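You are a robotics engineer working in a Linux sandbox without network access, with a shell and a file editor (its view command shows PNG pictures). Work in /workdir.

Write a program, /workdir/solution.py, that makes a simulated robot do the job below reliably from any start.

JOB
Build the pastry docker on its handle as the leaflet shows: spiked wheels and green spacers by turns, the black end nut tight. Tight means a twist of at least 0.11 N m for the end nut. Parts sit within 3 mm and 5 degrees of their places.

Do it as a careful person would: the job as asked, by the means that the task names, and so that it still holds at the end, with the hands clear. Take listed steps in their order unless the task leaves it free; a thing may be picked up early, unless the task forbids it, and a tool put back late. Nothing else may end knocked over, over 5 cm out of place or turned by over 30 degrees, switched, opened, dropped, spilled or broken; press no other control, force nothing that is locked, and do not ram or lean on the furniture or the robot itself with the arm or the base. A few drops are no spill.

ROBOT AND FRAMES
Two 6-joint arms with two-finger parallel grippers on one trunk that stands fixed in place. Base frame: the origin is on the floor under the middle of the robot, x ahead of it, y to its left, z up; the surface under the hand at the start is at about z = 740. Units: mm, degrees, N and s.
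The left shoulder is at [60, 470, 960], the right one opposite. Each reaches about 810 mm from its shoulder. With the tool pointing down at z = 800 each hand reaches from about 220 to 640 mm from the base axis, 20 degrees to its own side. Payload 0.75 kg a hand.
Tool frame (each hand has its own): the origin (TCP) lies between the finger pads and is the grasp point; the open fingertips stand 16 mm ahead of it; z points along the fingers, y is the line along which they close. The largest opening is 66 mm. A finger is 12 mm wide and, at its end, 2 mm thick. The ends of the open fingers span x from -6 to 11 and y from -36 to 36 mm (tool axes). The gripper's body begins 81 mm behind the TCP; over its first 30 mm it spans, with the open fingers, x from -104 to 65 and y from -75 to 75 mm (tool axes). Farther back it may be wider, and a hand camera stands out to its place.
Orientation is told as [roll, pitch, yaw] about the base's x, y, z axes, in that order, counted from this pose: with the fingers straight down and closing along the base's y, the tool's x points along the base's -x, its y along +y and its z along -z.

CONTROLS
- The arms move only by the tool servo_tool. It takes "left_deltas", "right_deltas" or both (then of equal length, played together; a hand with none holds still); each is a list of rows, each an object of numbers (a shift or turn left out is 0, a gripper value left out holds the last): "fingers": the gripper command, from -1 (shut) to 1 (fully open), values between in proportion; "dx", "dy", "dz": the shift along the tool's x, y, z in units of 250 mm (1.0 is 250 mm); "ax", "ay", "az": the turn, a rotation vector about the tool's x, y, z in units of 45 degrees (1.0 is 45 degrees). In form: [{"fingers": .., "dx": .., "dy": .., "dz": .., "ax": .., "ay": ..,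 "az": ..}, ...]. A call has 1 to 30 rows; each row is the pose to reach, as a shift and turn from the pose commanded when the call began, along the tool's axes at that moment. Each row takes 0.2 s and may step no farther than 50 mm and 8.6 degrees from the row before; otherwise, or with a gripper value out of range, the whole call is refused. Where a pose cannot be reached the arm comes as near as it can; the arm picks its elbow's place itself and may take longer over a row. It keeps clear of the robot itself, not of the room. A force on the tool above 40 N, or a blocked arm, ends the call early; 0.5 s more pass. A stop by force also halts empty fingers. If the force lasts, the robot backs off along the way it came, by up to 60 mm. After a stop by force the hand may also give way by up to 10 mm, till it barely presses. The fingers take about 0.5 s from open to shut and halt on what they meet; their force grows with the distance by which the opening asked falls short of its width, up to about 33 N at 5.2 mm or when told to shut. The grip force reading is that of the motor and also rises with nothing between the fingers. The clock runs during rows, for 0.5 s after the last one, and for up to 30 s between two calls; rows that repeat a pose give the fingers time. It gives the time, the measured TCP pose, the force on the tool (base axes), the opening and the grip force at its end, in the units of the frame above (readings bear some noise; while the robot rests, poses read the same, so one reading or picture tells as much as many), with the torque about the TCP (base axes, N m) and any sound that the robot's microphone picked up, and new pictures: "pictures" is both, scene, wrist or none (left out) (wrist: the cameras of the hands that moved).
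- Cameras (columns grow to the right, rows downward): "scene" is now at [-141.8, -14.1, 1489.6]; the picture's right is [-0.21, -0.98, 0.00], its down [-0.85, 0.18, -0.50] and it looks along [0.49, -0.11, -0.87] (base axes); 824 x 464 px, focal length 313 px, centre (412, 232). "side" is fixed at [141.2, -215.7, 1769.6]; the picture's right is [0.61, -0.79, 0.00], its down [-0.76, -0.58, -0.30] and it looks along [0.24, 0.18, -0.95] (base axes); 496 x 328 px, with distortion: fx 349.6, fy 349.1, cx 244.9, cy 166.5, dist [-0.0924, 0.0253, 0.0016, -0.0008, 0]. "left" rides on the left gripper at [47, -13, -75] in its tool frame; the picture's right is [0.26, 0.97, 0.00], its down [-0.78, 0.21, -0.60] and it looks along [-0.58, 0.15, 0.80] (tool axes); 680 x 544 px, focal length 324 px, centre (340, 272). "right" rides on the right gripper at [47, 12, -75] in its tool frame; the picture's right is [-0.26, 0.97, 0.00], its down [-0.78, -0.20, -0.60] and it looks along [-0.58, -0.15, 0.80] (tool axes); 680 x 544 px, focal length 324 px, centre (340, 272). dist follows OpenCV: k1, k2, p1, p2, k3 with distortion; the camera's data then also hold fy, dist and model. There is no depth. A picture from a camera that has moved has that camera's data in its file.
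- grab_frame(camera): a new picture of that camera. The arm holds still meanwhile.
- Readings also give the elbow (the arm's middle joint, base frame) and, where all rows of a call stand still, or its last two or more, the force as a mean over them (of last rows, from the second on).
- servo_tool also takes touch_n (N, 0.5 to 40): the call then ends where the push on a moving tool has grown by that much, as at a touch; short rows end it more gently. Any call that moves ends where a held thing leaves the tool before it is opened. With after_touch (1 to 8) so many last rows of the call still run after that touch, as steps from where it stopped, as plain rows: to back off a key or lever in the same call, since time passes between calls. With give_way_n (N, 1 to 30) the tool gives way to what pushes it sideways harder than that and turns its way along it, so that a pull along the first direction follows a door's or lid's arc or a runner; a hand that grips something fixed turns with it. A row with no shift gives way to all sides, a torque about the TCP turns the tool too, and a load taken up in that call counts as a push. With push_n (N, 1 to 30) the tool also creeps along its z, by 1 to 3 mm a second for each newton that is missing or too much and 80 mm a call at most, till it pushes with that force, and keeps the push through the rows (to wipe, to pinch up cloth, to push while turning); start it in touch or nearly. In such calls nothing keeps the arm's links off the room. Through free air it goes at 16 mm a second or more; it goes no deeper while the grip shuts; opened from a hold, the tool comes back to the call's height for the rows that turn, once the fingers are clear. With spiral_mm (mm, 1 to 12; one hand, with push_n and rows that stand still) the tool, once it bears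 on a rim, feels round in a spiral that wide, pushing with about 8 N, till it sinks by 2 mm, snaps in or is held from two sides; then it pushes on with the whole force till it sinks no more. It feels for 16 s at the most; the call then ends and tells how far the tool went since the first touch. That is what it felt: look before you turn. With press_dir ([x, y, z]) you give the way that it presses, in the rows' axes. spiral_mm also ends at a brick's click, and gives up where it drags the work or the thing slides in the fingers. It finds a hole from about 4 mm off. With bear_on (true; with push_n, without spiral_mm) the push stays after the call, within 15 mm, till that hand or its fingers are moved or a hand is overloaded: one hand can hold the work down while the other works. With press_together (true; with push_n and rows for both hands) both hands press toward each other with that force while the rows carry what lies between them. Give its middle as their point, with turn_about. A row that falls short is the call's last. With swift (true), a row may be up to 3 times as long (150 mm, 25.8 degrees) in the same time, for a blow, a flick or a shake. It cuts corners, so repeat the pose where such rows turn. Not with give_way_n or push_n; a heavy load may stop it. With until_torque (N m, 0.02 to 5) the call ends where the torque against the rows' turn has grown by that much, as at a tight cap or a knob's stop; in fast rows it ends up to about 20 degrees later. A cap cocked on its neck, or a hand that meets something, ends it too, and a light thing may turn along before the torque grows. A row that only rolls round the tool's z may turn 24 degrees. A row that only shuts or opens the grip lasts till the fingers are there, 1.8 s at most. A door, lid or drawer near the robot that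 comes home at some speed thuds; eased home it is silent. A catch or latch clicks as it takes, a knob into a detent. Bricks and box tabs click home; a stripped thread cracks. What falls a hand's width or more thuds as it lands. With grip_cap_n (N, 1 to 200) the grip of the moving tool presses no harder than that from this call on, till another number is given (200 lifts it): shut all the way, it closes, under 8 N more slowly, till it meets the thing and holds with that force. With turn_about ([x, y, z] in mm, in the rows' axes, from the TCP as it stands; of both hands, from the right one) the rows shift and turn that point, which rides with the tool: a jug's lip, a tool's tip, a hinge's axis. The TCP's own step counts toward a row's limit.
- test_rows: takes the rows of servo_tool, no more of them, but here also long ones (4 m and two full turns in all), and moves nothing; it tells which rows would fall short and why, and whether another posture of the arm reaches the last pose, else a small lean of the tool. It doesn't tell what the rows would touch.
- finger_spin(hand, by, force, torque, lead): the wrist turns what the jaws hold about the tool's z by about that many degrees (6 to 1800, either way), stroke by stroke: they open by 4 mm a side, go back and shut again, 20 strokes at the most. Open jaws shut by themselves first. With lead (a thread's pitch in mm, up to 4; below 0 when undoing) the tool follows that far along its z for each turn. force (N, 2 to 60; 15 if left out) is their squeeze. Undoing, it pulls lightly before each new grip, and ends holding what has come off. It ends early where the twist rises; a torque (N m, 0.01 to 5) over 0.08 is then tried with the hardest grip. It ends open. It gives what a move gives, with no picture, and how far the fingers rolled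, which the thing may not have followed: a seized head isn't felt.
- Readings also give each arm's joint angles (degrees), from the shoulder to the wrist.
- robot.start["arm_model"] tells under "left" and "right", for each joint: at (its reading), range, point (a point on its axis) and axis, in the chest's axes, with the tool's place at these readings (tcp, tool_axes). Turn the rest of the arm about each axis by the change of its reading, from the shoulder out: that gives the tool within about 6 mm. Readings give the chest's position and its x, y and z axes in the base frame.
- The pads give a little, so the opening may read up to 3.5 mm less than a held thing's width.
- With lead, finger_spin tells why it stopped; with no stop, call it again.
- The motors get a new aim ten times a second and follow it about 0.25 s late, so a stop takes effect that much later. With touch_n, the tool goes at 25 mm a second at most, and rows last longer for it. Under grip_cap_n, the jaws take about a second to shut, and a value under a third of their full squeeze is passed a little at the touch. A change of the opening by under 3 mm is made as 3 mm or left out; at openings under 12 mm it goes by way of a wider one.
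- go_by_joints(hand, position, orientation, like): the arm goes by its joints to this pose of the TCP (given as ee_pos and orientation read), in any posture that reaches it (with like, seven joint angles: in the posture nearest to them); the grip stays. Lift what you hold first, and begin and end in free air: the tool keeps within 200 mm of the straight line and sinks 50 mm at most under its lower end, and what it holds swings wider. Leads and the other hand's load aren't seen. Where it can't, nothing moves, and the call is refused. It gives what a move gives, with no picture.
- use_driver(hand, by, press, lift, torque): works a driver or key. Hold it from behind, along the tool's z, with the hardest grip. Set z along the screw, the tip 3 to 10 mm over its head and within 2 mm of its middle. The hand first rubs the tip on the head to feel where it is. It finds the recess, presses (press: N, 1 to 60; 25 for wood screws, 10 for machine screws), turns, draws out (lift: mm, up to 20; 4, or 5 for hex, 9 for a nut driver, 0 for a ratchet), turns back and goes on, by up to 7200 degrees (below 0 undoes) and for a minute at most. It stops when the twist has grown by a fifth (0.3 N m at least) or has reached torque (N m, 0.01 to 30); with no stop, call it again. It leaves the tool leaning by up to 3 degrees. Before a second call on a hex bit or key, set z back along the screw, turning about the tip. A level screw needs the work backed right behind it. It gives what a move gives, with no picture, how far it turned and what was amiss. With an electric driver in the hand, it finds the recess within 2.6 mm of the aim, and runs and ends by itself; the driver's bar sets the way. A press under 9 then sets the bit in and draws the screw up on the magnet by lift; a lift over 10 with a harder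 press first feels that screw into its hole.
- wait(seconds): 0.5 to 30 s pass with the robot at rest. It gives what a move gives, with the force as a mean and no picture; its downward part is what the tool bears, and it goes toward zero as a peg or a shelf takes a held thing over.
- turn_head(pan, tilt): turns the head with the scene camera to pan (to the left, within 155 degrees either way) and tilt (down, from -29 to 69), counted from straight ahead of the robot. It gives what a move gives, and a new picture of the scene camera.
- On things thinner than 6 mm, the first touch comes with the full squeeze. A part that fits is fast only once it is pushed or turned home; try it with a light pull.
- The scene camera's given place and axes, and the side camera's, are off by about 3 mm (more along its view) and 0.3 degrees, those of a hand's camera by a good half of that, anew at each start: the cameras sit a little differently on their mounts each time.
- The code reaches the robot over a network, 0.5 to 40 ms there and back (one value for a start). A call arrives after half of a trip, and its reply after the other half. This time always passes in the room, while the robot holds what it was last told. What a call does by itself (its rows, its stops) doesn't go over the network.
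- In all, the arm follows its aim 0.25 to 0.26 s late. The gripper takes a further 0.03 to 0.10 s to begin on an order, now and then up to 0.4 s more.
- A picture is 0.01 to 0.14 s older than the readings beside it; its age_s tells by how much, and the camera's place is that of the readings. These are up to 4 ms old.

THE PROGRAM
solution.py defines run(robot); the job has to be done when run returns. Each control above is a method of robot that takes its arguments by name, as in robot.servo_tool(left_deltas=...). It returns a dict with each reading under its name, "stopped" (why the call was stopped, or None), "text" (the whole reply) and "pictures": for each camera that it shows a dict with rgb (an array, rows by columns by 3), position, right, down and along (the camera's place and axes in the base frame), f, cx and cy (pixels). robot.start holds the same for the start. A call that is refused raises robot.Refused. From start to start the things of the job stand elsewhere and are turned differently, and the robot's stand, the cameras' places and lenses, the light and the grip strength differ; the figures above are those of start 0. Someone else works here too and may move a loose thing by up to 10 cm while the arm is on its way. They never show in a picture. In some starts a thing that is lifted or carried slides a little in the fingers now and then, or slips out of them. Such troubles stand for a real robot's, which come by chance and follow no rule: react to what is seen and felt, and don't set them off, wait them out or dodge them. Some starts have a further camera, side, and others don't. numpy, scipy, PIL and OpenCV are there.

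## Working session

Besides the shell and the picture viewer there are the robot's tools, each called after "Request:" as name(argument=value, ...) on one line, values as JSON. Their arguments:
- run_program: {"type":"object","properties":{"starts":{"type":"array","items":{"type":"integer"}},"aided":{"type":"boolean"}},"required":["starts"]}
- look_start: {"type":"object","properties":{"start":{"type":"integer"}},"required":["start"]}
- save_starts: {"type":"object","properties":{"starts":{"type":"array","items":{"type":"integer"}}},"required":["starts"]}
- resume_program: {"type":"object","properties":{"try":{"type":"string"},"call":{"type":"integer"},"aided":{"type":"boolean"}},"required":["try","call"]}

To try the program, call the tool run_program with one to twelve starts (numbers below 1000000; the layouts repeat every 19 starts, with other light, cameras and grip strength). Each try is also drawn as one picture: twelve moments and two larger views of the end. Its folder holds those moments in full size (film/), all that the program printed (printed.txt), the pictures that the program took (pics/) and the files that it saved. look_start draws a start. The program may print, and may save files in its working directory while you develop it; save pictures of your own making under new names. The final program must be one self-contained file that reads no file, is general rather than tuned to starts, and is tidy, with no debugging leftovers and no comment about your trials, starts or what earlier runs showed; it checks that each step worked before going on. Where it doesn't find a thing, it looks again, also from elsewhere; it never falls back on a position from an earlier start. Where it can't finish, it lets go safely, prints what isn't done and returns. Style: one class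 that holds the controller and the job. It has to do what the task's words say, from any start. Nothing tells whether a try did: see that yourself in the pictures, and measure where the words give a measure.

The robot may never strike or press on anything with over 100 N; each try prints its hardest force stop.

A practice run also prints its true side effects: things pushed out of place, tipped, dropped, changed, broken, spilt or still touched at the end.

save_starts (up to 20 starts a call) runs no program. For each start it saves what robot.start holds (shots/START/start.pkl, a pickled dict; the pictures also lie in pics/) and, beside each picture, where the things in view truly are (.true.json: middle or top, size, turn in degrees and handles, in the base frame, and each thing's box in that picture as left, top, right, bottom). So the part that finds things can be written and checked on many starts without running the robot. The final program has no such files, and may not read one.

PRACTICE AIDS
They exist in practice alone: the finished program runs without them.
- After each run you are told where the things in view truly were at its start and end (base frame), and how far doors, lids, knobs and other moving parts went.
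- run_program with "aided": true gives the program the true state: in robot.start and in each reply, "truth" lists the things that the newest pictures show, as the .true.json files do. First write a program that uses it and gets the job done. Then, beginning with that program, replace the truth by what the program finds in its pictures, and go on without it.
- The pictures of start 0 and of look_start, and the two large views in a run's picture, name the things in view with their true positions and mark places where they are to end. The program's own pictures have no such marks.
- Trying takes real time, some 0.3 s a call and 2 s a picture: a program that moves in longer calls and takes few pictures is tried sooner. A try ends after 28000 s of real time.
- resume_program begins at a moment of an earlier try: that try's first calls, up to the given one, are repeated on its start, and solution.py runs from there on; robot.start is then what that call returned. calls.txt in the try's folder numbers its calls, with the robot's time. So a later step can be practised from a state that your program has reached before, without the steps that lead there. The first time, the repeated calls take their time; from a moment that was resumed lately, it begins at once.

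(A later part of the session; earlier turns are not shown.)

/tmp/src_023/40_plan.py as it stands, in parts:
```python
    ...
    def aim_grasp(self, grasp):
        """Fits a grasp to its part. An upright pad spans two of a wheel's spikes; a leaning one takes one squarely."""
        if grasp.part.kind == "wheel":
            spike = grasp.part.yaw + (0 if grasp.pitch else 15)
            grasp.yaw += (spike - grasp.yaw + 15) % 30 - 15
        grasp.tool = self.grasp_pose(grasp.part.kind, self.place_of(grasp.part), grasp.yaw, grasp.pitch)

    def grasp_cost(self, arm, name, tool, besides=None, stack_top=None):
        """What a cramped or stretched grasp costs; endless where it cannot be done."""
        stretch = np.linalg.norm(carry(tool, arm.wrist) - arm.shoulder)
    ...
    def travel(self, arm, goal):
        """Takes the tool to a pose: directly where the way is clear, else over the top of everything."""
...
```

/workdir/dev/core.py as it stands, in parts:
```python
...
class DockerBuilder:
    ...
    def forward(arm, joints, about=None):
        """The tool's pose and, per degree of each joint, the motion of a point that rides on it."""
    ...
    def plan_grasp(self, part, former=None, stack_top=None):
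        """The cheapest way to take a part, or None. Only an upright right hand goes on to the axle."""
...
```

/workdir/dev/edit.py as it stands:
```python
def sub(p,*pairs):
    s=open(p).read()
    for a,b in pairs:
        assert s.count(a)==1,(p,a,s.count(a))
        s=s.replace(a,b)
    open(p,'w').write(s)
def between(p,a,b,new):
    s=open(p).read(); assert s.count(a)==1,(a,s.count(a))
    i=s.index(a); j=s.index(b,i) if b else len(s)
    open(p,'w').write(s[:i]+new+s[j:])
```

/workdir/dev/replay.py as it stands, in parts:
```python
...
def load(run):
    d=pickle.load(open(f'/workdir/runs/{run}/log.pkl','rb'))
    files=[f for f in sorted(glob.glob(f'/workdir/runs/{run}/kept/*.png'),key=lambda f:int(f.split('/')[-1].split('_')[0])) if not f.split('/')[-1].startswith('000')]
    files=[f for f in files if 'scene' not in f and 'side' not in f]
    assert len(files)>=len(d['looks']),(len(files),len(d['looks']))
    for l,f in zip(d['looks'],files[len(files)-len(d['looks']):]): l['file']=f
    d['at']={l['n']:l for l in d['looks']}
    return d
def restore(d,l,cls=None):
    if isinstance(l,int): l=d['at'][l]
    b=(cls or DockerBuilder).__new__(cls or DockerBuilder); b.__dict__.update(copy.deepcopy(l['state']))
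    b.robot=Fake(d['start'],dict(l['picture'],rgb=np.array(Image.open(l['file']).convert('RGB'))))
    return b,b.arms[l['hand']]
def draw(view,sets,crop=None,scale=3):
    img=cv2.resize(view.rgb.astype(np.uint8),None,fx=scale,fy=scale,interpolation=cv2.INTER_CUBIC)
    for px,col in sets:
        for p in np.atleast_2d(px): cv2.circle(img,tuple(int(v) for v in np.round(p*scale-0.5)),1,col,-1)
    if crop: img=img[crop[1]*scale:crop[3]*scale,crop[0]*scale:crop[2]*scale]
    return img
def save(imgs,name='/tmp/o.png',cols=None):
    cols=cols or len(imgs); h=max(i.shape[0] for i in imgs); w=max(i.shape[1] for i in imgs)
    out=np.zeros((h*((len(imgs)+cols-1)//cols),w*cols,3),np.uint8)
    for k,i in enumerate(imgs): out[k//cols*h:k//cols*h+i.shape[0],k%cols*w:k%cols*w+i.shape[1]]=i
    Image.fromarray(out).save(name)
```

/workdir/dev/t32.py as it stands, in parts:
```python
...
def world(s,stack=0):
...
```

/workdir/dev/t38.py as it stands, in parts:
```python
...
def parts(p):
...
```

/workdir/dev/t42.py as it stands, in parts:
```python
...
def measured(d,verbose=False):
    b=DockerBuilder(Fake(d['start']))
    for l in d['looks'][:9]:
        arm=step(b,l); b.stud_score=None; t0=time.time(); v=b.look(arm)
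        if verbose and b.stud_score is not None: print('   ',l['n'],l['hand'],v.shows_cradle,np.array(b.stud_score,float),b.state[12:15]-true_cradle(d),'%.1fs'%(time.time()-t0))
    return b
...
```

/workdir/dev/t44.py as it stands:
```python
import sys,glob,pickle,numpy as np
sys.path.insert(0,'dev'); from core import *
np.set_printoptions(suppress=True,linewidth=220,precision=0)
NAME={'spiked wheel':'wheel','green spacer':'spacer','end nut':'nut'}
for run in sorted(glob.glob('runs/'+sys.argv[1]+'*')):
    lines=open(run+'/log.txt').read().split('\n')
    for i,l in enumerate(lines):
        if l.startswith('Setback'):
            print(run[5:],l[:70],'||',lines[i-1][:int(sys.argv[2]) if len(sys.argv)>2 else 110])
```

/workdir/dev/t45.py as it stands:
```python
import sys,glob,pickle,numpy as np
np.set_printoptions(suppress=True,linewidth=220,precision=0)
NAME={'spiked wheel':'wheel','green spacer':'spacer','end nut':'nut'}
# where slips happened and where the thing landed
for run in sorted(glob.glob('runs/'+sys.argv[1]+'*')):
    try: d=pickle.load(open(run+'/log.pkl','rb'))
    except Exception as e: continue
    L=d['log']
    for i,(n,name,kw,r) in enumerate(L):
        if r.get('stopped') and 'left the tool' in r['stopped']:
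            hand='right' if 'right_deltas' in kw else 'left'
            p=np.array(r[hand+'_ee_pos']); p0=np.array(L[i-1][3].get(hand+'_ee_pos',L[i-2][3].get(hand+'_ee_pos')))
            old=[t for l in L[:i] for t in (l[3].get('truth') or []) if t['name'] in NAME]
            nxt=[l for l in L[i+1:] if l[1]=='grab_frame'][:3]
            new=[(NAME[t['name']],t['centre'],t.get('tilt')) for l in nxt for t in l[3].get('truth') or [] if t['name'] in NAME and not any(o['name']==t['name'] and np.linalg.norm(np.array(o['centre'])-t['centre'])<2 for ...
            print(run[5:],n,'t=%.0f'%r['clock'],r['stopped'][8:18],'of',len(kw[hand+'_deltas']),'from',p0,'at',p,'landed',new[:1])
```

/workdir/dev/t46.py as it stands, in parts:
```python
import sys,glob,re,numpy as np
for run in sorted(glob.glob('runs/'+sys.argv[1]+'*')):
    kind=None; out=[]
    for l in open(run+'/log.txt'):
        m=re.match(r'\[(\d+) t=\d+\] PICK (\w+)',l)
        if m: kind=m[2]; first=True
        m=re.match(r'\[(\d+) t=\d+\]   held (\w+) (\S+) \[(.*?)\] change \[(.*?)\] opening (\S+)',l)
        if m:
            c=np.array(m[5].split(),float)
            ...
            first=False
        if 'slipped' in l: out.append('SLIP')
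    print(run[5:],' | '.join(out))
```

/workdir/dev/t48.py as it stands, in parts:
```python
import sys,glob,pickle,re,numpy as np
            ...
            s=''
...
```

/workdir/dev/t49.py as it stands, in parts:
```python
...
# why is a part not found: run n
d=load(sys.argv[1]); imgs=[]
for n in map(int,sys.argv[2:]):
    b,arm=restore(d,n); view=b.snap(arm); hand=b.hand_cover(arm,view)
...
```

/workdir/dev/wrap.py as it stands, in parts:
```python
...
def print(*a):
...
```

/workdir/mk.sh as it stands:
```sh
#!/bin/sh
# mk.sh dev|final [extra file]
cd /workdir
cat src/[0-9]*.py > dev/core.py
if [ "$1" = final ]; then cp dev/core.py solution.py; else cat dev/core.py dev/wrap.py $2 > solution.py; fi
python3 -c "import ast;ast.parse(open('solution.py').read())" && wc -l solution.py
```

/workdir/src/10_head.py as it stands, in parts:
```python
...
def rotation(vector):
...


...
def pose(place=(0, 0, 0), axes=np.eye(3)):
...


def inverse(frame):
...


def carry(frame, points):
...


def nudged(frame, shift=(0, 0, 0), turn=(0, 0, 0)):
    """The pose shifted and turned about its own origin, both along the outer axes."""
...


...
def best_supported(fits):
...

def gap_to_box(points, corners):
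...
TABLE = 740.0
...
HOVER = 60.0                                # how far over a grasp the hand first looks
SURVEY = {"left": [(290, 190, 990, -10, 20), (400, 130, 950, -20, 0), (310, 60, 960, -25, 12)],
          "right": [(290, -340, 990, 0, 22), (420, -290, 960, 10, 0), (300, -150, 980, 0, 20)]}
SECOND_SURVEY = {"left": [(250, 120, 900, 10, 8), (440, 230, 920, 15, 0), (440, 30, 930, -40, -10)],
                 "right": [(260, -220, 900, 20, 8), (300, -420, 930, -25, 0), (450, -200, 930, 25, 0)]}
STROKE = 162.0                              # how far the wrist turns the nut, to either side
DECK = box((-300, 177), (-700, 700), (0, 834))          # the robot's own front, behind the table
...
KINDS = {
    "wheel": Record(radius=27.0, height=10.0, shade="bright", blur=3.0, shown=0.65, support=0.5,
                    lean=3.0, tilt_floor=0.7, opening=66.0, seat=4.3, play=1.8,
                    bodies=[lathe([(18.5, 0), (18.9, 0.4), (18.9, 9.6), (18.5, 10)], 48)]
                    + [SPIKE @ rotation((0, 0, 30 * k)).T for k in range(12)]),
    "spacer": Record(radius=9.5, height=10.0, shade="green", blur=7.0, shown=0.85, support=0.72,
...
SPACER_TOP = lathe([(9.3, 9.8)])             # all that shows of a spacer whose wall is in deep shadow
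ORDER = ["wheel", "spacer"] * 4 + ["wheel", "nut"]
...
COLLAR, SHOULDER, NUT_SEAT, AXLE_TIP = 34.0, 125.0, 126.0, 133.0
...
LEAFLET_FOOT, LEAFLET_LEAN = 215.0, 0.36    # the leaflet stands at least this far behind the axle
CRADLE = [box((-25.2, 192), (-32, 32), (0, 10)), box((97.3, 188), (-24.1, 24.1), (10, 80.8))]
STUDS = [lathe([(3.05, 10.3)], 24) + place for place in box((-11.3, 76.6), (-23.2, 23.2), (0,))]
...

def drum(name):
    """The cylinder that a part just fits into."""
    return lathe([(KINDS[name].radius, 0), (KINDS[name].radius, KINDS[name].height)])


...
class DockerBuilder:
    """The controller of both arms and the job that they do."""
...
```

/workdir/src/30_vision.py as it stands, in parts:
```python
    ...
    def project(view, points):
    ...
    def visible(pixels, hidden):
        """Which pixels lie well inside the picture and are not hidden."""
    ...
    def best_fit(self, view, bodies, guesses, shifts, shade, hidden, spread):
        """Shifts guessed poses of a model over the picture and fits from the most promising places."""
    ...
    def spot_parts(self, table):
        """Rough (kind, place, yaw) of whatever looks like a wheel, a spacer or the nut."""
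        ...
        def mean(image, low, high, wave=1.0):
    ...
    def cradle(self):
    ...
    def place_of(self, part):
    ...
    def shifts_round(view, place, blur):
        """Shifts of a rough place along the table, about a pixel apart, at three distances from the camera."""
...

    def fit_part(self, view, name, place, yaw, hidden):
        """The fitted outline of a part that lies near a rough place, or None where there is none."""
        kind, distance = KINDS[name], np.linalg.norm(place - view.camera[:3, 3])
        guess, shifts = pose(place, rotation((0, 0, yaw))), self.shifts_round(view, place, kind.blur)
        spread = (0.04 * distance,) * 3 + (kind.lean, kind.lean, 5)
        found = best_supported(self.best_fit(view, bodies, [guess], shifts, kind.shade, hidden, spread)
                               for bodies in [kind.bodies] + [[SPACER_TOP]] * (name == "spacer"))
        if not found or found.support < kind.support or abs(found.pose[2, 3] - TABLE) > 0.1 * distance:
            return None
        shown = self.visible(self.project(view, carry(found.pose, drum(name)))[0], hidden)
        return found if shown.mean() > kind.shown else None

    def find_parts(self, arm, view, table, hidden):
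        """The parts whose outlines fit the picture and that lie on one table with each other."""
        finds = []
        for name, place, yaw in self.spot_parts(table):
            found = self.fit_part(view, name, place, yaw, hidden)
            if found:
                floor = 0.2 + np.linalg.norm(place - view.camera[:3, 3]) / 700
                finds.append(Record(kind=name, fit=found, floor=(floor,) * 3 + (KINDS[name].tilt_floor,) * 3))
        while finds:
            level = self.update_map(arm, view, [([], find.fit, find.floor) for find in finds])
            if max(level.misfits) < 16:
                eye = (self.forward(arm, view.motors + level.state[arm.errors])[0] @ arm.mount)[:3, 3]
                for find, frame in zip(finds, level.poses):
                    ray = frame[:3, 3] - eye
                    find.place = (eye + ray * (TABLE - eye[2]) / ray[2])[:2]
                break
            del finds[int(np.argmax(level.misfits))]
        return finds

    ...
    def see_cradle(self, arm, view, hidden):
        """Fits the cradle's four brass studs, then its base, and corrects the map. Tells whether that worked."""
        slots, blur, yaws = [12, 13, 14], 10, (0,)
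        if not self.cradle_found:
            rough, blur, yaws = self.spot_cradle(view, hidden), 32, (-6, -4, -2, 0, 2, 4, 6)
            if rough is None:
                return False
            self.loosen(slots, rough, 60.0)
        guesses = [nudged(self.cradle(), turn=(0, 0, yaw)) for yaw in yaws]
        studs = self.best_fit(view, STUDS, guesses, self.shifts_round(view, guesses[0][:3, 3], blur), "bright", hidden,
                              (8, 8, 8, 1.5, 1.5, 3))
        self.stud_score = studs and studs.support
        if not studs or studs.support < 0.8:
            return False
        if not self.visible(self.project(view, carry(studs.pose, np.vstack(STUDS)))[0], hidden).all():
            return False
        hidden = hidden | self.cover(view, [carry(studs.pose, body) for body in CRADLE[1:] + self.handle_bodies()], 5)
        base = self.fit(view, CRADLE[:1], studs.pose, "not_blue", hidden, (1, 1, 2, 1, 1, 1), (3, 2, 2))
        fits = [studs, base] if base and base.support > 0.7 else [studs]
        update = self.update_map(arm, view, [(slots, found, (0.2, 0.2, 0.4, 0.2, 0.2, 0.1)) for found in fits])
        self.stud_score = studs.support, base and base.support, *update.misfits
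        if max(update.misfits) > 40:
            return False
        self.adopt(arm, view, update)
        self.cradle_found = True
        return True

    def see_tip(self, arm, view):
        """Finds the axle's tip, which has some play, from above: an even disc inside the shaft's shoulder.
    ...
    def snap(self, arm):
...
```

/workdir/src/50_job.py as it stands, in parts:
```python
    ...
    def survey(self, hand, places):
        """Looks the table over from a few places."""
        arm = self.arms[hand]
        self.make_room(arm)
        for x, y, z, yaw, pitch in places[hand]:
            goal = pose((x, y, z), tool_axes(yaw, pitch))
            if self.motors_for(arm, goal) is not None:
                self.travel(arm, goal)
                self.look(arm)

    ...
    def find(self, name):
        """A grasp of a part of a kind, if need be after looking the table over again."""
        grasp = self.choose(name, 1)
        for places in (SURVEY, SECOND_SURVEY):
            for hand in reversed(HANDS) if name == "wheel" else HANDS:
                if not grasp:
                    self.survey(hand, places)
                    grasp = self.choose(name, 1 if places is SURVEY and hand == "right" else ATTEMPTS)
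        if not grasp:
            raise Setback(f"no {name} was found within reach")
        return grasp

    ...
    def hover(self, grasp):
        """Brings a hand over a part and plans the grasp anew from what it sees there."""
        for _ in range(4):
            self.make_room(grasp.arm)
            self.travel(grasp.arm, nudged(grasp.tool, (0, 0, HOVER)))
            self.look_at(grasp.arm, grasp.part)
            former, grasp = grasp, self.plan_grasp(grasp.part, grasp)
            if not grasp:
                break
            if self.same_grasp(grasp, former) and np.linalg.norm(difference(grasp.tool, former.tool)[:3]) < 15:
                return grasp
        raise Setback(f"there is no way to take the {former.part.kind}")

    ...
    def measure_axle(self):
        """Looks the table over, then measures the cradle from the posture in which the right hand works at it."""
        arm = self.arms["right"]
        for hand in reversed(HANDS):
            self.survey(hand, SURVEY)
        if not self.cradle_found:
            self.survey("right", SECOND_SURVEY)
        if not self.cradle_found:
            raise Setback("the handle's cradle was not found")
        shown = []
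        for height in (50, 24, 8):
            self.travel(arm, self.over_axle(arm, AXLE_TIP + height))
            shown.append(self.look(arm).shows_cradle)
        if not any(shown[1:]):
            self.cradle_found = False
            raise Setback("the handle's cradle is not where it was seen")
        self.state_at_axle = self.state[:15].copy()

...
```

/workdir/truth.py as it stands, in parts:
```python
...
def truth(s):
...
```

View /tmp/o.png

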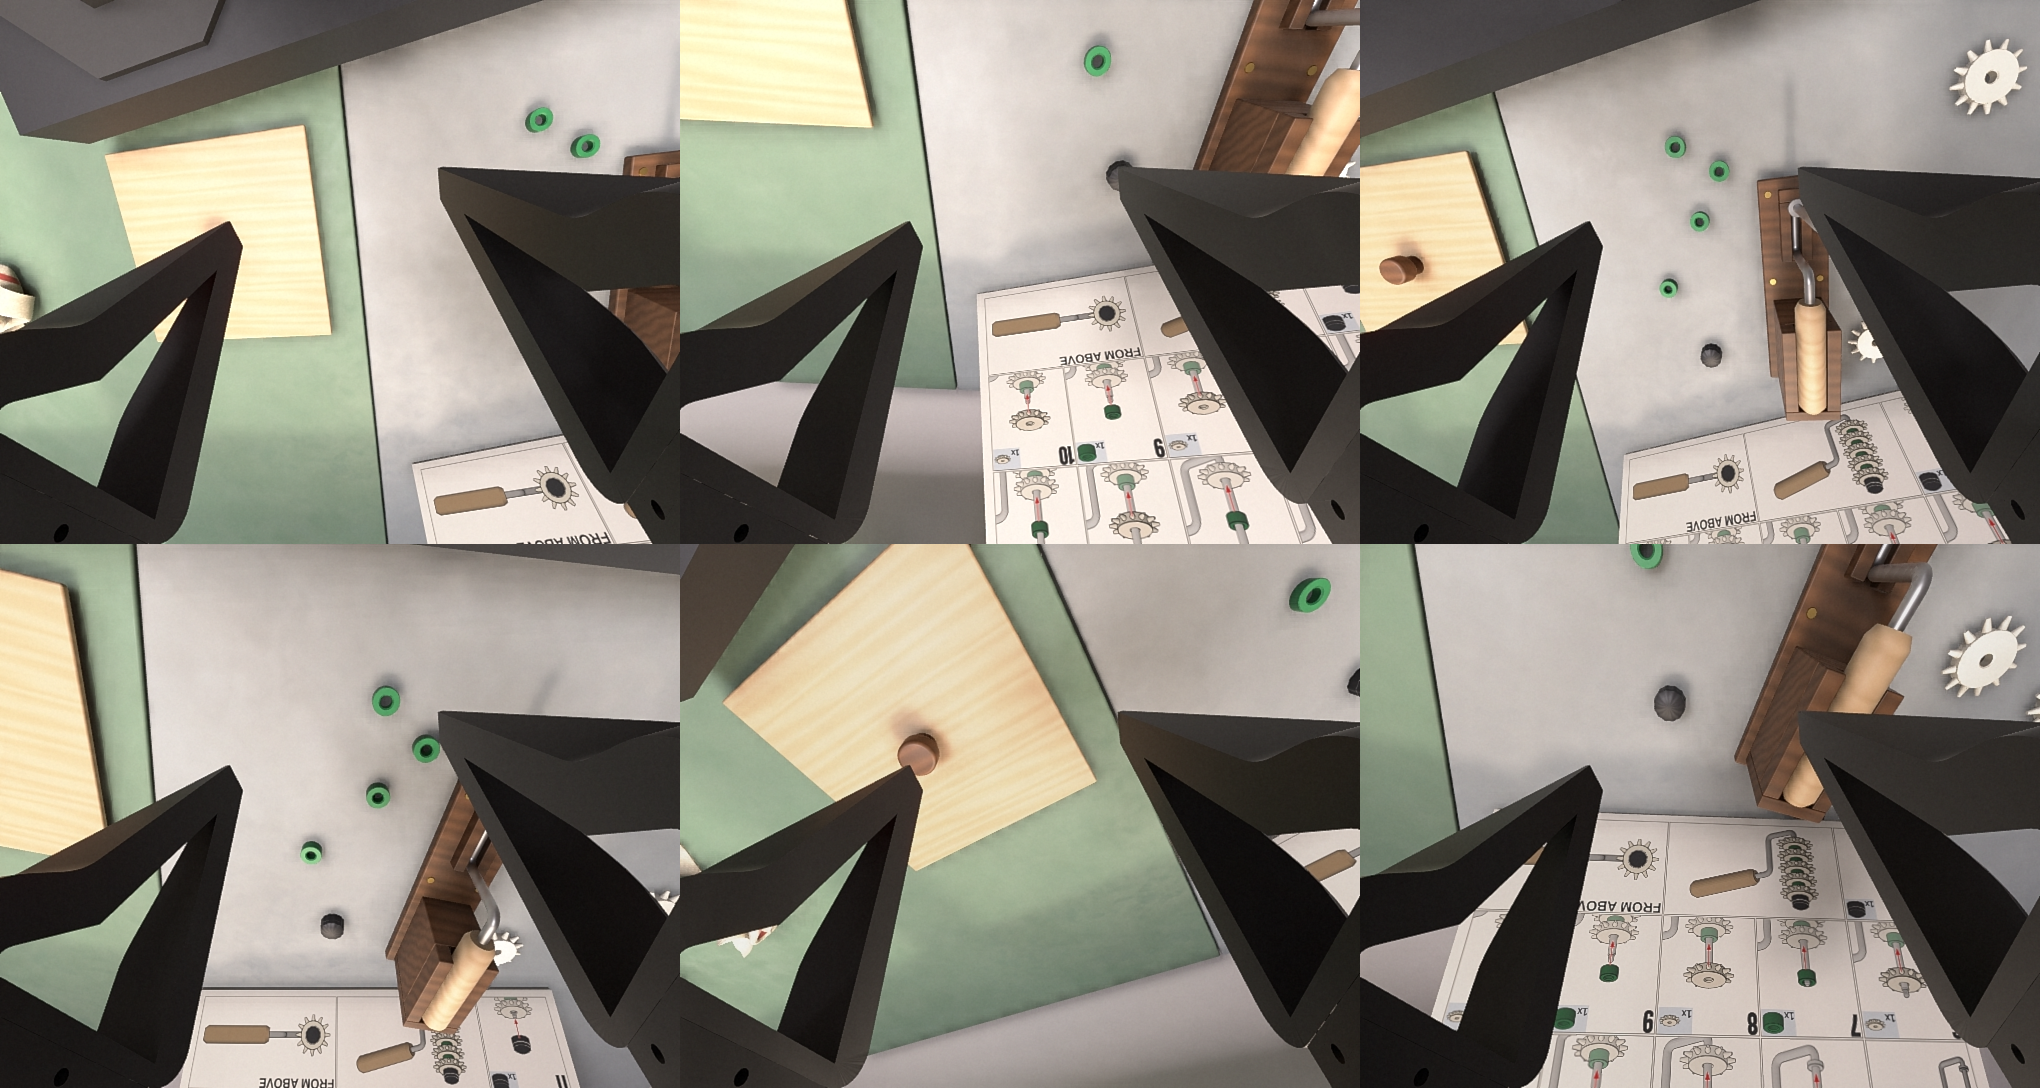

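```bash
cd /workdir && python3 dev/t48.py 025 | cut -c1-200; python3 dev/t45.py 025 | cut -c1-200;  python3 dev/t46.py 025 | cut -c1-300; python3 dev/t44.py 025 60 | grep -v cradle | cut -c1-200
```

```text
025_start26 the wheel is not where it was s 99  103*:[-17. -72.] 105:[-22. -87.] 106:[-22. -87.] 108:[-22. -87.] 110:[-22. -87.] 115:[-23. -88.]
025_start26 the nut is not where it was see 240  245*:[ 7. -3.] 247:[ 7. -3.] 248:[ 7. -3.] 250:[ 7. -3.] 252:[ 7. -3.] 257:[ 6. -4.]
025_start39 the wheel is not where it was s 262  268*:[ 74. -56.] 270:[ 74. -56.] 271:[ 74. -56.] 273:[ 74. -56.] 275:[ 74. -56.] 279:[ 74. -56.]
025_start42 the wheel is not where it was s 183  188:[-2.  2.] 190:[-2.  2.] 192:[-2.  2.] 194:[-2.  2.] 196:[-2.  2.] 198:[-2.  2.]
025_start44 the wheel is not where it was s 22  24:[5. 3.] 26*:[ 5. 88.] 28:[ 5. 88.] 29:[ 5. 88.] 33:[ 5. 88.] 35:[ 5. 88.]
025_start45 the nut is not where it was see 235  243:[ 3. -4.] 245:[ 3. -4.] 247:[ 3. -4.] 249:[ 3. -4.] 250:[ 3. -4.] 252:[ 3. -4.]
025_start45 the nut is not where it was see 243  247*:[ 2. -4.] 249:[ 2. -4.] 250:[ 2. -4.] 252:[ 2. -4.] 254:[ 2. -4.] 256:[ 2. -4.]
025_start46 the spacer is not where it was  39  44*:[-77.   8.] 46:[-77.   8.] 47:[-77.   8.] 49:[-77.   8.] 51:[-77.   8.] 55:[-77.   8.]
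025_start47 the wheel is not where it was s 109  113:[13. 54.] 115*:[22. 83.] 117:[22. 83.] 118:[22. 83.] 120:[22. 83.] 122:[22. 83.]
025_start43 102 t=136 in row 5 ( of 13 from [250. -34. 788.] at [250. -34. 896.] landed [('wheel', [275.0, -46.0, 745.0], 0)]
025_start47 268 t=336 in row 5 ( of 5 from [356.  20. 758.] at [355.  20. 794.] landed [('wheel', [353.0, 16.0, 745.0], 0)]
025_start23 35w T0.9 [2, -1, 1, 1, -1, -4] 51.0 | 130s* T1.0 [0, 0, 2, 0, 0, 1] 17.4
025_start26 87s* T1.0 [-2, 0, 2, 0, 0, 0] 17.9 | 132s* T1.0 [-1, 0, 3, 0, 0, -1] 17.3 | 188s* T1.0 [-1, 0, 2, 0, 0, -1] 17.0 | 211w* T0.97 [-2, 0, -2, 0, 0, 0] 53.1
025_start38 107s* T1.0 [0, 0, 2, 0, 0, 2] 17.7 | 167s* T1.0 [-1, 0, 2, 0, 0, -2] 17.9 | 220s* T1.0 [-2, 0, 4, 0, 0, -2] 17.7
025_start39 178s* T1.0 [-1, 0, 3, 0, 0, 0] 16.8
025_start40 54s* T1.0 [-1, 0, 3, 0, 0, 0] 17.7 | 128w* T0.82 [0, 0, 2, -1, -11, 0] 51.3 | 188w T0.85 [0, 0, 1, 6, -2, 0] 50.8
025_start41 
025_start42 118s* T1.0 [-1, 0, 2, 0, 0, -1] 17.6
025_start43 SLIP
025_start44 75s* T1.0 [-1, 0, 2, 0, 0, 2] 17.9 | 110s* T1.0 [0, 0, 2, 0, 0, -1] 17.9 | 164s* T1.0 [0, 0, 2, 0, 0, -1] 16.7 | 222s* T1.0 [-1, 0, 3, 0, 0, 0] 16.7
025_start45 31w* T0.84 [0, 0, 2, -1, -12, 0] 51.4 | 51s* T1.0 [-2, 0, 3, 0, 0, 1] 17.3 | 69w* T0.84 [0, 0, 1, 1, -9, 0] 51.4 | 90s* T1.0 [-1, 0, 3, 0, 0, -1] 17.8 | 129s* T1.0 [0, 0, 4, 0, 0, 0] 17.0 | 189s* T1.0 [-1, 0, 3, 0, 0, 0] 17.0 | 278n T1.0 [1, 0, 2, 0, 0, -1] 23.4
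025_start46 
025_start47 164s* T1.0 [-1, 0, 3, 0, 0, 0] 17.6 | 233s* T0.91 [-1, 0, 2, 0, 0, -2] 16.6 | SLIP
025_start26 Setback: the wheel is not where it was seen. || [103 t=124] look right at [338.2 -53.2 782.4] moved [-0.2  0
025_start26 Setback: the nut is not where it was seen. || [245 t=296] look right at [ 548.6 -201.8  787.8] moved [0. 0
025_start39 Setback: the wheel is not where it was seen. || [268 t=325] look right at [354.5  14.  779.8] moved [ 0.1  0
025_start42 Setback: the wheel is not where it was seen. || [187 t=231] look left at [529.3 -20.3 816.2] moved [0. 0. 0.
025_start43 Setback: the wheel slipped out of the right hand. ||   [102] servo_tool {} stopped: stopped in row 5 (right hand)
025_start44 Setback: the wheel is not where it was seen. || [26 t=34] look right at [ 327.2 -120.2  782.4] moved [-0.3 -
025_start45 Setback: the nut is not where it was seen. || [240 t=295] look right at [ 552.  -199.2  788.9] moved [0. 0
025_start45 Setback: the nut is not where it was seen. || [247 t=302] look right at [ 554.3 -200.   789. ] moved [0. 0
025_start46 Setback: the spacer is not where it was seen. || [44 t=54] look right at [ 416.5 -210.4  780.5] moved [0. 0. 
025_start47 Setback: the wheel is not where it was seen. || [115 t=142] look right at [361.5  18.5 779.7] moved [ 0.9  0
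025_start47 Setback: the wheel slipped out of the right hand. ||   [268] servo_tool {} stopped: stopped in row 5 (right hand)
```

```bash
cd /workdir && sed -i 's/^d=load(sys.argv\[1\]); imgs=\[\]/imgs=[]/; s/^for n in map(int,sys.argv\[2:\]):/for item in sys.argv[1:]:\n    d=load(item.split(":")[0]); n=int(item.split(":")[1])/' dev/t49.py && python3 dev/t49.py 025_start26:245 025_start45:240 025_start42:187 | cut -c1-250
```

```text
245 nut [ 538. -191.] dist 130 ('sup 0.95', array([ 550.16, -199.91,  740.4 ]), array([-0.,  0.]), 'shown 0.84') False
245 nut [ 648. -176.] dist 177 ('sup 0.31', array([ 649.54, -171.38,  740.41]), array([-0., -0.]), 'shown 0.56') False
 kept []
 map [('n', [550.0, -200.0])]
240 nut [ 551. -197.] dist 129 ('sup 0.97', array([ 553.07, -198.83,  740.33]), array([-0.,  0.]), 'shown 0.84') False
 kept []
 map [('n', [553.0, -199.0])]
187 nut [524.   4.] dist 128 ('sup 0.24', array([525.88,   6.67, 734.13]), array([0., 0.]), 'shown 0.66') False
187 nut [528. -95.] dist 161 ('sup 0.45', array([ 536.57, -101.09,  743.42]), array([0., 0.]), 'shown 0.39') False
 kept []
 map [('w', [533.0, -23.0]), ('n', [435.0, -240.0])]
```

View /tmp/o.png

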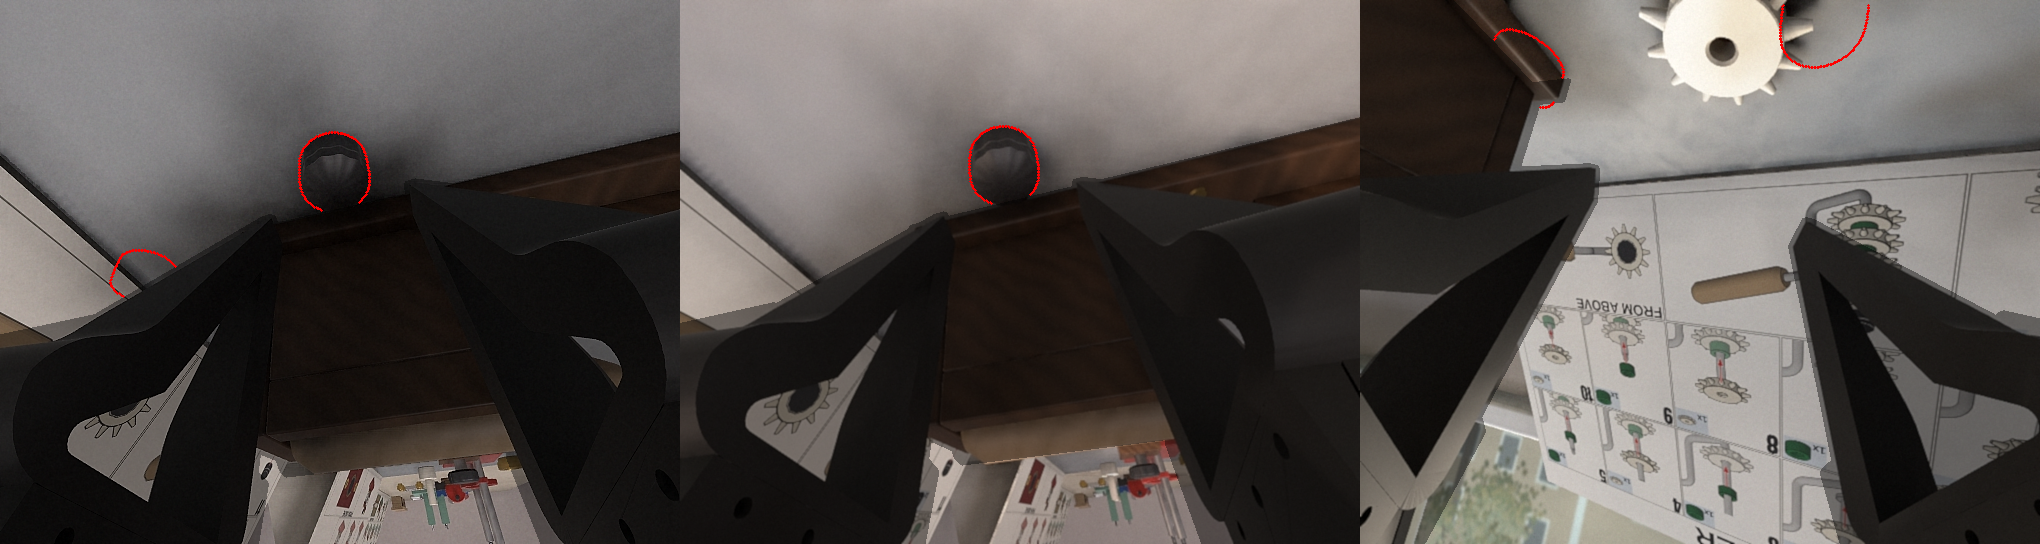

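```bash
cd /workdir && python3 - <<'E'
import sys; sys.path.insert(0,'dev')
from edit import *
between('src/30_vision.py','    def fit_part(','        while finds:\n            level =','''    def shown_share(self, view, points, hidden):
        return self.visible(self.project(view, points)[0], hidden).mean()

    def fit_part(self, view, name, place, yaw, hidden):
        """The fitted outline of a part that lies near a rough place, or None where there is none."""
        kind, distance = KINDS[name], np.linalg.norm(place - view.camera[:3, 3])
        guess, shifts = pose(place, rotation((0, 0, yaw))), self.shifts_round(view, place, kind.blur)
        spread = (0.04 * distance,) * 3 + (kind.lean, kind.lean, 5)
        found = best_supported(self.best_fit(view, bodies, [guess], shifts, kind.shade, hidden, spread)
                               for bodies in [kind.bodies] + [[SPACER_TOP]] * (name == "spacer"))
        fits = found and found.support >= kind.support and abs(found.pose[2, 3] - TABLE) < 0.1 * distance
        return found if fits else None

    def find_parts(self, arm, view, table, hidden):
        """The parts whose outlines fit the picture and that lie on one table with each other.

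        Less has to be shown of a part where the map has one than of a new one."""
        finds = []
        spots = [(*spot, KINDS[spot[0]].shown) for spot in self.spot_parts(table)]
        spots += [(part.kind, self.place_of(part), part.yaw, 0.6) for part in self.parts
                  if self.shown_share(view, drum(part.kind) + self.place_of(part), hidden) > 0.6]
        for name, place, yaw, shown in spots:
            if any(np.linalg.norm(find.place - place[:2]) < KINDS[find.kind].radius + 6 for find in finds):
                continue
            found = self.fit_part(view, name, place, yaw, hidden)
            if found and self.shown_share(view, carry(found.pose, drum(name)), hidden) > shown:
                floor = 0.2 + np.linalg.norm(place - view.camera[:3, 3]) / 700
                finds.append(Record(kind=name, fit=found, place=on_table(view.camera, found.pose),
                                    floor=(floor,) * 3 + (KINDS[name].tilt_floor,) * 3))
''')
sub('src/30_vision.py',
("""                eye = (self.forward(arm, view.motors + level.state[arm.errors])[0] @ arm.mount)[:3, 3]
                for find, frame in zip(finds, level.poses):
                    ray = frame[:3, 3] - eye
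                    find.place = (eye + ray * (TABLE - eye[2]) / ray[2])[:2]
""","""                camera = self.forward(arm, view.motors + level.state[arm.errors])[0] @ arm.mount
                for find, frame in zip(finds, level.poses):
                    find.place = on_table(camera, frame)
"""),
("""        if not studs or studs.support < 0.8:
            return False
        if not self.visible(self.project(view, carry(studs.pose, np.vstack(STUDS)))[0], hidden).all():
            return False
""","""        if not studs or studs.support < 0.8 or self.shown_share(view, carry(studs.pose, np.vstack(STUDS)), hidden) < 0.7:
            return False
"""))
sub('src/10_head.py',
("""def drum(name):""",'''def on_table(camera, thing):
    """The x and y at which the line of sight from a camera to a thing meets the table."""
    ray = thing[:3, 3] - camera[:3, 3]
    return (camera[:3, 3] + ray * (TABLE - camera[2, 3]) / ray[2])[:2]


def drum(name):'''),
("""STROKE = 162.0""","""CRADLE_SURVEY = [(300, y, 970, 0, 15) for y in (-90, -210, -30, -270)]
STROKE = 162.0"""))
sub('src/40_plan.py',
("""grasp.yaw, grasp.pitch)

    def grasp_cost""","""grasp.yaw, grasp.pitch)
        grasp.lookout = nudged(grasp.tool, (0, 0, HOVER + 0.6 * min(grasp.pitch, 0)))

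    def grasp_cost"""))
sub('src/50_job.py',
("""in places[hand]:""","""in places:"""),
("""self.survey(hand, places)""","""self.survey(hand, places[hand])"""),
("""self.travel(grasp.arm, nudged(grasp.tool, (0, 0, HOVER)))""","""self.travel(grasp.arm, grasp.lookout)"""),
("""            self.survey(hand, SURVEY)
        if not self.cradle_found:
            self.survey("right", SECOND_SURVEY)
""","""            self.survey(hand, SURVEY[hand])
        for place in CRADLE_SURVEY:
            if not self.cradle_found:
                self.survey("right", [place])
"""))
E
./mk.sh dev; cat dev/edit.py dev/t32.py; grep -n "while finds" -B3 -A12 src/30_vision.py | sed -n 1,20p
```

```text
1515 solution.py
def sub(p,*pairs):
    s=open(p).read()
    for a,b in pairs:
        assert s.count(a)==1,(p,a,s.count(a))
        s=s.replace(a,b)
    open(p,'w').write(s)
def between(p,a,b,new):
    s=open(p).read(); assert s.count(a)==1,(a,s.count(a))
    i=s.index(a); j=s.index(b,i) if b else len(s)
    open(p,'w').write(s[:i]+new+s[j:])
from replay import *
from truth import truth
def world(s,stack=0):
    d=pickle.load(open(f'shots/{s}/start.pkl','rb')); T=truth(s)
    b=DockerBuilder(Fake(d))
    H=[t for t in T if t['name']=='docker handle'][0]; a=np.radians(H['yaw']+90)
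    b.state[12:15]=np.r_[np.array(H['centre'][:2])-83.6*np.array([np.cos(a),np.sin(a)]),H['yaw']+90]; b.cradle_found=True
    for t in T:
        if t['name'] in NAME: b.add_part(NAME[t['name']],np.array(t['centre'],float),t['yaw']).solid=True
    b.stack=ORDER[:stack]
    return b
if __name__=='__main__':
  for s in range(19):
    b=world(s); out=[]; t0=time.time()
    for name in ORDER:
        g=b.choose(name,1)
        if g is None:
            out.append(f'NONE {name} '+str([b.place_of(p)[:2] for p in b.parts if p.kind==name])); b.drop_part([p for p in b.parts if p.kind==name][0])
        else:
            p=b.place_of(g.part)
            if not g.direct or g.cost>25: out.append(f"{name[0]}({p[0]:.0f},{p[1]:.0f}){g.arm.hand[0]} y{g.yaw:.0f} p{g.pitch} r{b.clearance(g.arm,g.tool,KINDS[name].opening,g.part):.0f}")
            b.drop_part(g.part)
            if not g.direct:
                g.arm.held=Record(kind=name,grip=inverse(g.tool)@pose(p)); g.arm.motors=b.motors_for(g.arm,g.tool)
                try: q,y=b.plan_relay(g.arm,g.yaw,g.pitch); out[-1]+=f'>{np.linalg.norm(q-p):.0f}'
                except Setback: out[-1]+='>NOWHERE'
                g.arm.held=None
        b.stack.append(name)
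    print(s,' | '.join(o for o in out if ' p0 r' not in o or 'l y' not in o),f'{time.time()-t0:.0f}s')
340-                floor = 0.2 + np.linalg.norm(place - view.camera[:3, 3]) / 700
341-                finds.append(Record(kind=name, fit=found, place=on_table(view.camera, found.pose),
342-                                    floor=(floor,) * 3 + (KINDS[name].tilt_floor,) * 3))
343:        while finds:
344-            level = self.update_map(arm, view, [([], find.fit, find.floor) for find in finds])
345-            if max(level.misfits) < 16:
346-                camera = self.forward(arm, view.motors + level.state[arm.errors])[0] @ arm.mount
347-                for find, frame in zip(finds, level.poses):
348-                    find.place = on_table(camera, frame)
349-                break
350-            del finds[int(np.argmax(level.misfits))]
351-        return finds
352-
353-    def match(self, finds):
354-        """Gives each find its part in the map, allowing for one small common shift, or a new part."""
355-        known, best = list(self.parts), (0.0, {})
--
378-        table = self.table_image(view, hidden)
379-        finds = self.find_parts(arm, view, table, hidden)
380-        self.match(finds)
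```

```bash
cd /workdir && sed -i 's/KINDS\[find.kind\].radius + 6 for find/KINDS[find.kind].radius + 4 for find/' src/30_vision.py && ./mk.sh dev && cat > dev/t50.py <<'E'
from t32 import *
import multiprocessing
def one(s):
    rng=np.random.default_rng(s); b=world(s); out=[]; n=0
    T=truth(s)
    for trial in range(int(sys.argv[1])):
        p=b.parts[rng.integers(len(b.parts))]; old=b.state[p.slots].copy(); r=KINDS[p.kind].radius
        a=rng.uniform(0,2*np.pi); new=old+rng.uniform(35,100)*np.array([np.cos(a),np.sin(a)])
        path=np.c_[np.linspace(old,new,20),np.full(20,TABLE+5)]; local=carry(inverse(b.cradle()),path)
        if gap_to_box(local,CRADLE[0])<r+2 or local[-1,0]+r>max(LEAFLET_FOOT+25,local[0,0]+r) or new[0]<150+r: continue
        if any(np.linalg.norm(path-b.place_of(q),axis=1).min()<r+KINDS[q.kind].radius+2 for q in b.parts if q is not p): continue
        b.state[p.slots]=new; b.stack=ORDER[:9 if p.kind=='nut' else rng.integers(9)]; n+=1
        if not b.plan_grasp(p): out.append(f'{s} {p.kind} {new.round()} local {local[-1,:2].round()} stack {len(b.stack)}')
        b.state[p.slots]=old
    return n,out
if __name__=='__main__':
    cv2.setNumThreads(1)
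    with multiprocessing.Pool(2) as P: R=P.map(one,range(19))
    print(sum(r[0] for r in R),sum(len(r[1]) for r in R)); print('\n'.join(o for r in R for o in r[1]))
E
time python3 dev/t50.py 50 | cut -c1-120 | head -70
```

```text
1515 solution.py
703 11
0 wheel [599.   5.] local [212. 137.] stack 0
7 wheel [620.  32.] local [204. 184.] stack 4
8 spacer [ 179. -273.] local [-160. -163.] stack 4
8 wheel [189. -24.] local [-176.   85.] stack 3
9 spacer [ 178. -323.] local [-155. -136.] stack 3
11 wheel [187.   3.] local [-154.  250.] stack 1
12 spacer [178. -63.] local [-99.   7.] stack 1
12 wheel [177. 118.] local [-118.  187.] stack 7
13 wheel [179. -13.] local [-168.   99.] stack 7
15 wheel [ 193. -116.] local [-168.   -0.] stack 7
15 wheel [186. -61.] local [-179.   54.] stack 7
real	0m14.662s
user	0m28.826s
sys	0m0.107s
```

```bash
cd /workdir && python3 dev/t49.py 025_start26:245 025_start45:240 025_start42:187 | grep kept | cut -c1-250; R=$(ls runs | grep ^025 | tr '\n' ',' | sed 's/,$//'); time python3 dev/t34.py $R 2>&1 | cut -c1-160 | tail -40; python3 dev/t42.py 025_start41 v 2>&1 | cut -c1-200 | tail -4; python3 dev/t39.py 025 2>&1 | cut -c1-250
```

```text
 kept [('nut', array([ 550., -200.]))]
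 kept [('nut', array([ 553., -199.]))]
 kept [('wheel', array([530., -23.]))]
025_start23 8 false nut [655.02 132.18]
025_start26 343 false nut [510.84 344.42]
025_start38 12 false wheel [ 300.98 -162.  ]
025_start38 12 false spacer [ 274.13 -291.76]
025_start41 4 false wheel [429.66 175.22]
025_start41 4 false wheel [260.9   78.55]
025_start43 14 false spacer [ 666.49 -358.22]
025_start45 12 false spacer [ 532.09 -328.15]
025_start46 12 false spacer [ 219.19 -253.39]
025_start47 113 false wheel [354.71  19.65]
wheel ['88/88', '128/128', '55/55', '141/144', '22/22'] false 4
spacer ['49/49', '73/73', '63/63', '156/159', '19/21'] false 6
nut ['15/15', '28/28', '30/30', '44/44', '10/14'] false 9
time 0.5154215848844882
    16 right True [1.   0.99 1.61 1.37] [ 2.02 -4.39 -0.12] 1.1s
    18 right False 0.8518518518518519 [ 1.92 -4.49 -0.16] 0.5s
    22 right False 0.6829268292682927 [ 2.28 -4.57 -0.34] 0.5s
025_start41 dz nan
numpy/_core/fromnumeric.py:3860: RuntimeWarning: Mean of empty slice.
  return _methods._mean(a, axis=axis, dtype=dtype,
numpy/_core/_methods.py:144: RuntimeWarning: invalid value encountered in scalar divide
  ret = ret.dtype.type(ret / rcount)
numpy/_core/_methods.py:222: RuntimeWarning: Degrees of freedom <= 0 for slice
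  ret = _var(a, axis=axis, dtype=dtype, out=out, ddof=ddof,
numpy/_core/_methods.py:180: RuntimeWarning: invalid value encountered in divide
  arrmean = um.true_divide(arrmean, div, out=arrmean,
numpy/_core/_methods.py:214: RuntimeWarning: invalid value encountered in scalar divide
  ret = ret.dtype.type(ret / rcount)
025_start23 dz -0.6 +- 0.5 tilt 1.0 tip [-0.33  1.55] sd [0.68 0.87] score 49.0 79.0 2nd 46.0 [('35', '2. -0.6 0.6 0.8 -0.9 -4.5', '51.0'), ('51', '-0.5 -0.2 1.8 0. 0. -0.3', '17.7'), ('130', '-0.1 -0.2 2.2 0. 0. 1.1', '17.4')]
025_start26 dz -0.6 +- 0.5 tilt 0.5 tip [-0.14 -1.6 ] sd [0.47 0.7 ] score 81.0 85.0 2nd 49.0 [('87', '-1.8 -0.2 2.3 -0. -0. 0.4', '17.9'), ('132', '-0.7 -0.2 2.7 -0. -0.1 -1.3', '17.3'), ('188', '-1.3 -0.1 2.3 0. -0. -0.7', '17.0'), ('211', '-2.2 0.
025_start38 dz -0.8 +- 0.3 tilt 0.0 tip [-1.    2.64] sd [0.66 0.88] score 63.0 80.5 2nd 44.0 [('107', '-0.3 -0.2 2.2 0. 0. 1.6', '17.7'), ('167', '-0.7 -0.1 2.4 0. -0. -2.', '17.9'), ('220', '-1.5 -0.2 3.6 0. 0. -1.7', '17.7'), ('259', '1.9 -0.3 -0.
025_start39 dz -0.7 +- 0.8 tilt 0.0 tip [-0.93 -1.15] sd [1.9  0.97] score 41.0 65.0 2nd 41.0 [('178', '-1. -0.3 3.4 0. 0. -0.2', '16.8'), ('237', '0.1 0.1 1.8 -0. -0. -0.1', '16.8')]
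025_start40 dz -0.6 +- 1.1 tilt 1.0 tip [-0.7  -0.06] sd [0.88 1.35] score 68.0 79.0 2nd 46.0 [('54', '-0.6 -0.3 2.6 -0. -0. 0.2', '17.7'), ('93', '-0.7 -0.3 1.8 0. 0.1 1.8', '17.2'), ('128', '-0.1 -0.1 1.7 -1.3 -10.6 0.3', '51.3')]
Traceback (most recent call last):
  File "/workdir/dev/t39.py", line 16, in <module>
    print(run[5:],'dz %.1f +- %.1f'%(np.mean(out),np.std(out)),'tilt',np.median(tilts),'tip',tips[:,:2].mean(0),'sd',tips[:,:2].std(0),'score',tips[:,2].min(),np.median(tips[:,2]),'2nd',tips[:,3].max(),[(n,' '.join(c.split()),o) for n,c,o in big][:4]
                                                                                             ~~~~^^^^^^
IndexError: too many indices for array: array is 1-dimensional, but 2 were indexed
real	3m18.180s
user	5m48.039s
sys	0m5.507s
```

```bash
cd /workdir && grep "  tip " runs/025_start39/log.txt | cut -c1-120; for s in 42 43 44 45 46 47; do python3 dev/t39.py 025_start$s 2>&1 | cut -c1-120; done; grep -h "  stack" runs/025*/log.txt | awk '{print $4,$5,$6}' | tr -d '[,' | sort -k1,2 -k3n | awk '{k=$1" "$2; if(!(k in lo)) lo[k]=$3; hi[k]=$3; n[k]++} END{for(k in lo) print k,n[k],lo[k],hi[k]}'; grep -h "  along" runs/025*/log.txt | cut -c1-60 | awk '{print $4,$5,$6}' | tr '\n' ';'; grep -h "  held" runs/025*/log.txt | awk '{print $5}' | sort -n | head -12 | tr '\n' ' '
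```

```text
[32 t=42]   tip [-6.6  1.2  0. ] False [54. 34.] [([444.0, -118.0, 812.0], 0)]
[34 t=43]   tip [-0.2 -0.2  0. ] True [64. 41.] [([444.0, -118.0, 812.0], 0)]
[54 t=66]   tip [-1.2 -1.6  0. ] True [60. 36.] [([442.0, -119.0, 812.0], 1)]
[91 t=117]   tip [-0.8 -0.8  0. ] True [41. 38.] [([443.0, -118.0, 812.0], 0)]
[109 t=138]   tip [-0.8 -0.8  0. ] True [57. 34.] [([444.0, -118.0, 812.0], 1)]
[149 t=190]   tip [-1.6 -2.2  0. ] True [66. 33.] [([443.0, -119.0, 812.0], 1)]
[158 t=197]   tip [-1.4 -2.2  0. ] True [79. 34.] [([443.0, -119.0, 812.0], 1)]
[180 t=221]   tip [-0.6 -1.6  0. ] True [86. 31.] [([443.0, -119.0, 812.0], 1)]
[213 t=258]   tip [ 0. -2.  0.] True [75. 30.] [([443.0, -119.0, 812.0], 1)]
[237 t=283]   tip [-0.2 -2.   0. ] True [78. 22.] [([444.0, -119.0, 812.0], 1)]
[282 t=345]   tip [ 0.8 -1.2  0. ] True [84. 37.] [([445.0, -119.0, 812.0], 1)]
[311 t=374]   tip [ 1.4 -0.4  0. ] True [56. 40.] [([445.0, -119.0, 812.0], 1)]
025_start42 dz -0.3 +- 0.5 tilt 0.0 tip [ 0.93 -1.6 ] sd [0.51 0.74] score 41.0 79.0 2nd 41.0 [('118', '-0.7 -0.3 1.9 0.
025_start43 dz -0.9 +- 0.3 tilt 0.0 tip [-0.26  0.02] sd [0.49 1.23] score 58.0 79.0 2nd 42.0 [('85', '-0.6 -0.2 1.7 -0.
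025_start44 dz -0.8 +- 0.5 tilt 0.5 tip [0.14 1.7 ] sd [0.27 1.  ] score 65.0 74.5 2nd 44.0 [('75', '-0.6 -0.1 2.2 -0. 0
025_start45 dz -0.8 +- 0.6 tilt 1.0 tip [-0.62 -0.06] sd [0.91 1.82] score 68.0 76.5 2nd 47.0 [('31', '-0.1 -0.2 2. -1.2
025_start46 dz -0.2 +- 0.5 tilt 1.0 tip [-0.6   3.08] sd [0.61 0.88] score 44.0 59.5 2nd 44.0 []
025_start47 dz -0.3 +- 0.9 tilt 1.0 tip [-0.24 -1.87] sd [0.46 0.93] score 54.0 77.0 2nd 38.0 [('82', '-0.9 -0.3 1.7 0. 
wheel True 55 0.76 0.96
wheel False 2 0.64 0.87
spacer True 44 0.85 1.0
True [0.979, 0.732];True [0.885, 0.872];True [0.933, 0.884];True [0.948, 0.797];True [0.998, 0.783];True [0.998, 0.924];True [0.964, 0.866];True [0.94, 0.593];True [0.985, 0.844];True [0.953, 0.605];True [0.969, 0.876];0.75 0.75 0.77 0.78 0.79 0.79 0.79 0.79 0.79 0.8 0.8 0.8 
```

```bash
cd /workdir && grep -h "  stack wheel False" runs/025*/log.txt | cut -c1-100; cat > dev/t51.py <<'E'
# collects tip views of runs into a pickle
from t42 import *
import re
out=[]
for pre in sys.argv[1:]:
  for run in sorted(glob.glob('runs/'+pre+'*')):
    d=load(run[5:]); ns=list(map(int,re.findall(r'\[(\d+) t=\d+\]   tip',open(run+'/log.txt').read())))
    if not ns: continue
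    m=measured(d) if pre=='024' else None
    for n in ns:
        b,arm=restore(d,n)
        if m: b.state[:15]=m.state[:15]
        view=b.snap(arm); c=b.project(view,carry(b.cradle(),(0,0,AXLE_TIP)))[0].astype(int)-70
        view.rgb=view.rgb[c[1]:c[1]+140,c[0]:c[0]+140].copy(); view.centre=view.centre-c
        view.shades={k:v[c[1]:c[1]+140,c[0]:c[0]+140].copy() for k,v in view.shades.items()}
        out.append(dict(run=run[5:],n=n,view=view,state=b.state[:15].copy(),stack=list(b.stack)))
pickle.dump(out,open('/tmp/tips_'+'_'.join(sys.argv[1:])+'.pkl','wb')); print(len(out))
E
python3 dev/t51.py 024 & python3 dev/t51.py 025; wait
cat > dev/t52.py <<'E'
from replay import *
D=[x for f in sorted(glob.glob('/tmp/tips_*.pkl')) for x in pickle.load(open(f,'rb'))]
b=DockerBuilder.__new__(DockerBuilder); R=[]
for x in D:
    b.state=x['state']; b.stack=x['stack']; b.tip=np.zeros(3); b.see_tip(None,x['view']); R.append((b.tip_score[0]-b.tip_score[1],b.tip_score,b.tip.copy(),x))
R.sort(key=lambda r:r[0]-(np.linalg.norm(r[2])>5)); imgs=[]
print('margins',np.percentile([r[0] for r in R],[0,2,5,10,50]),'scores',np.percentile([r[1][0] for r in R],[0,2,5,10,50]),'2nd',np.percentile([r[1][1] for r in R],[50,90,98,100]))
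for m,s,tip,x in R[:18]:
    v=x['view']; b.state=x['state']; c=b.project(v,carry(b.cradle(),(0,0,AXLE_TIP))+tip)[0]
    im=draw(v,[(c,(255,0,0))],(30,30,110,110),4); cv2.putText(im,f"{x['run'][2:]}:{x['n']} {s[0]:.2f} {s[1]:.2f}",(2,14),0,0.5,(255,255,0)); imgs.append(im)
save(imgs,cols=6)
E
python3 dev/t52.py
```

```text
[108 t=140]   stack wheel False [0.87, -0.29, 0.21, -19.78]
[110 t=142]   stack wheel False [0.64, -2.84, 2.14, -7.5]
117
104Traceback (most recent call last):
  File "/workdir/dev/t52.py", line 5, in <module>
    b.state=x['state']; b.stack=x['stack']; b.tip=np.zeros(3); b.see_tip(None,x['view']); R.append((b.tip_score[0]-b.tip_score[1],b.tip_score,b.tip.copy(),x))
                                                               ~~~~~~~~~^^^^^^^^^^^^^^^^
  File "/workdir/dev/core.py", line 804, in see_tip
    grey = cv2.remap(view.shades["bright"], pixels.astype(np.float32), None, cv2.INTER_LINEAR)
cv2.error: OpenCV(4.12.0) /io/opencv/modules/imgproc/src/imgwarp.cpp:694: error: (-215:Assertion failed) !ssize.empty() in function 'remapBilinear'
```

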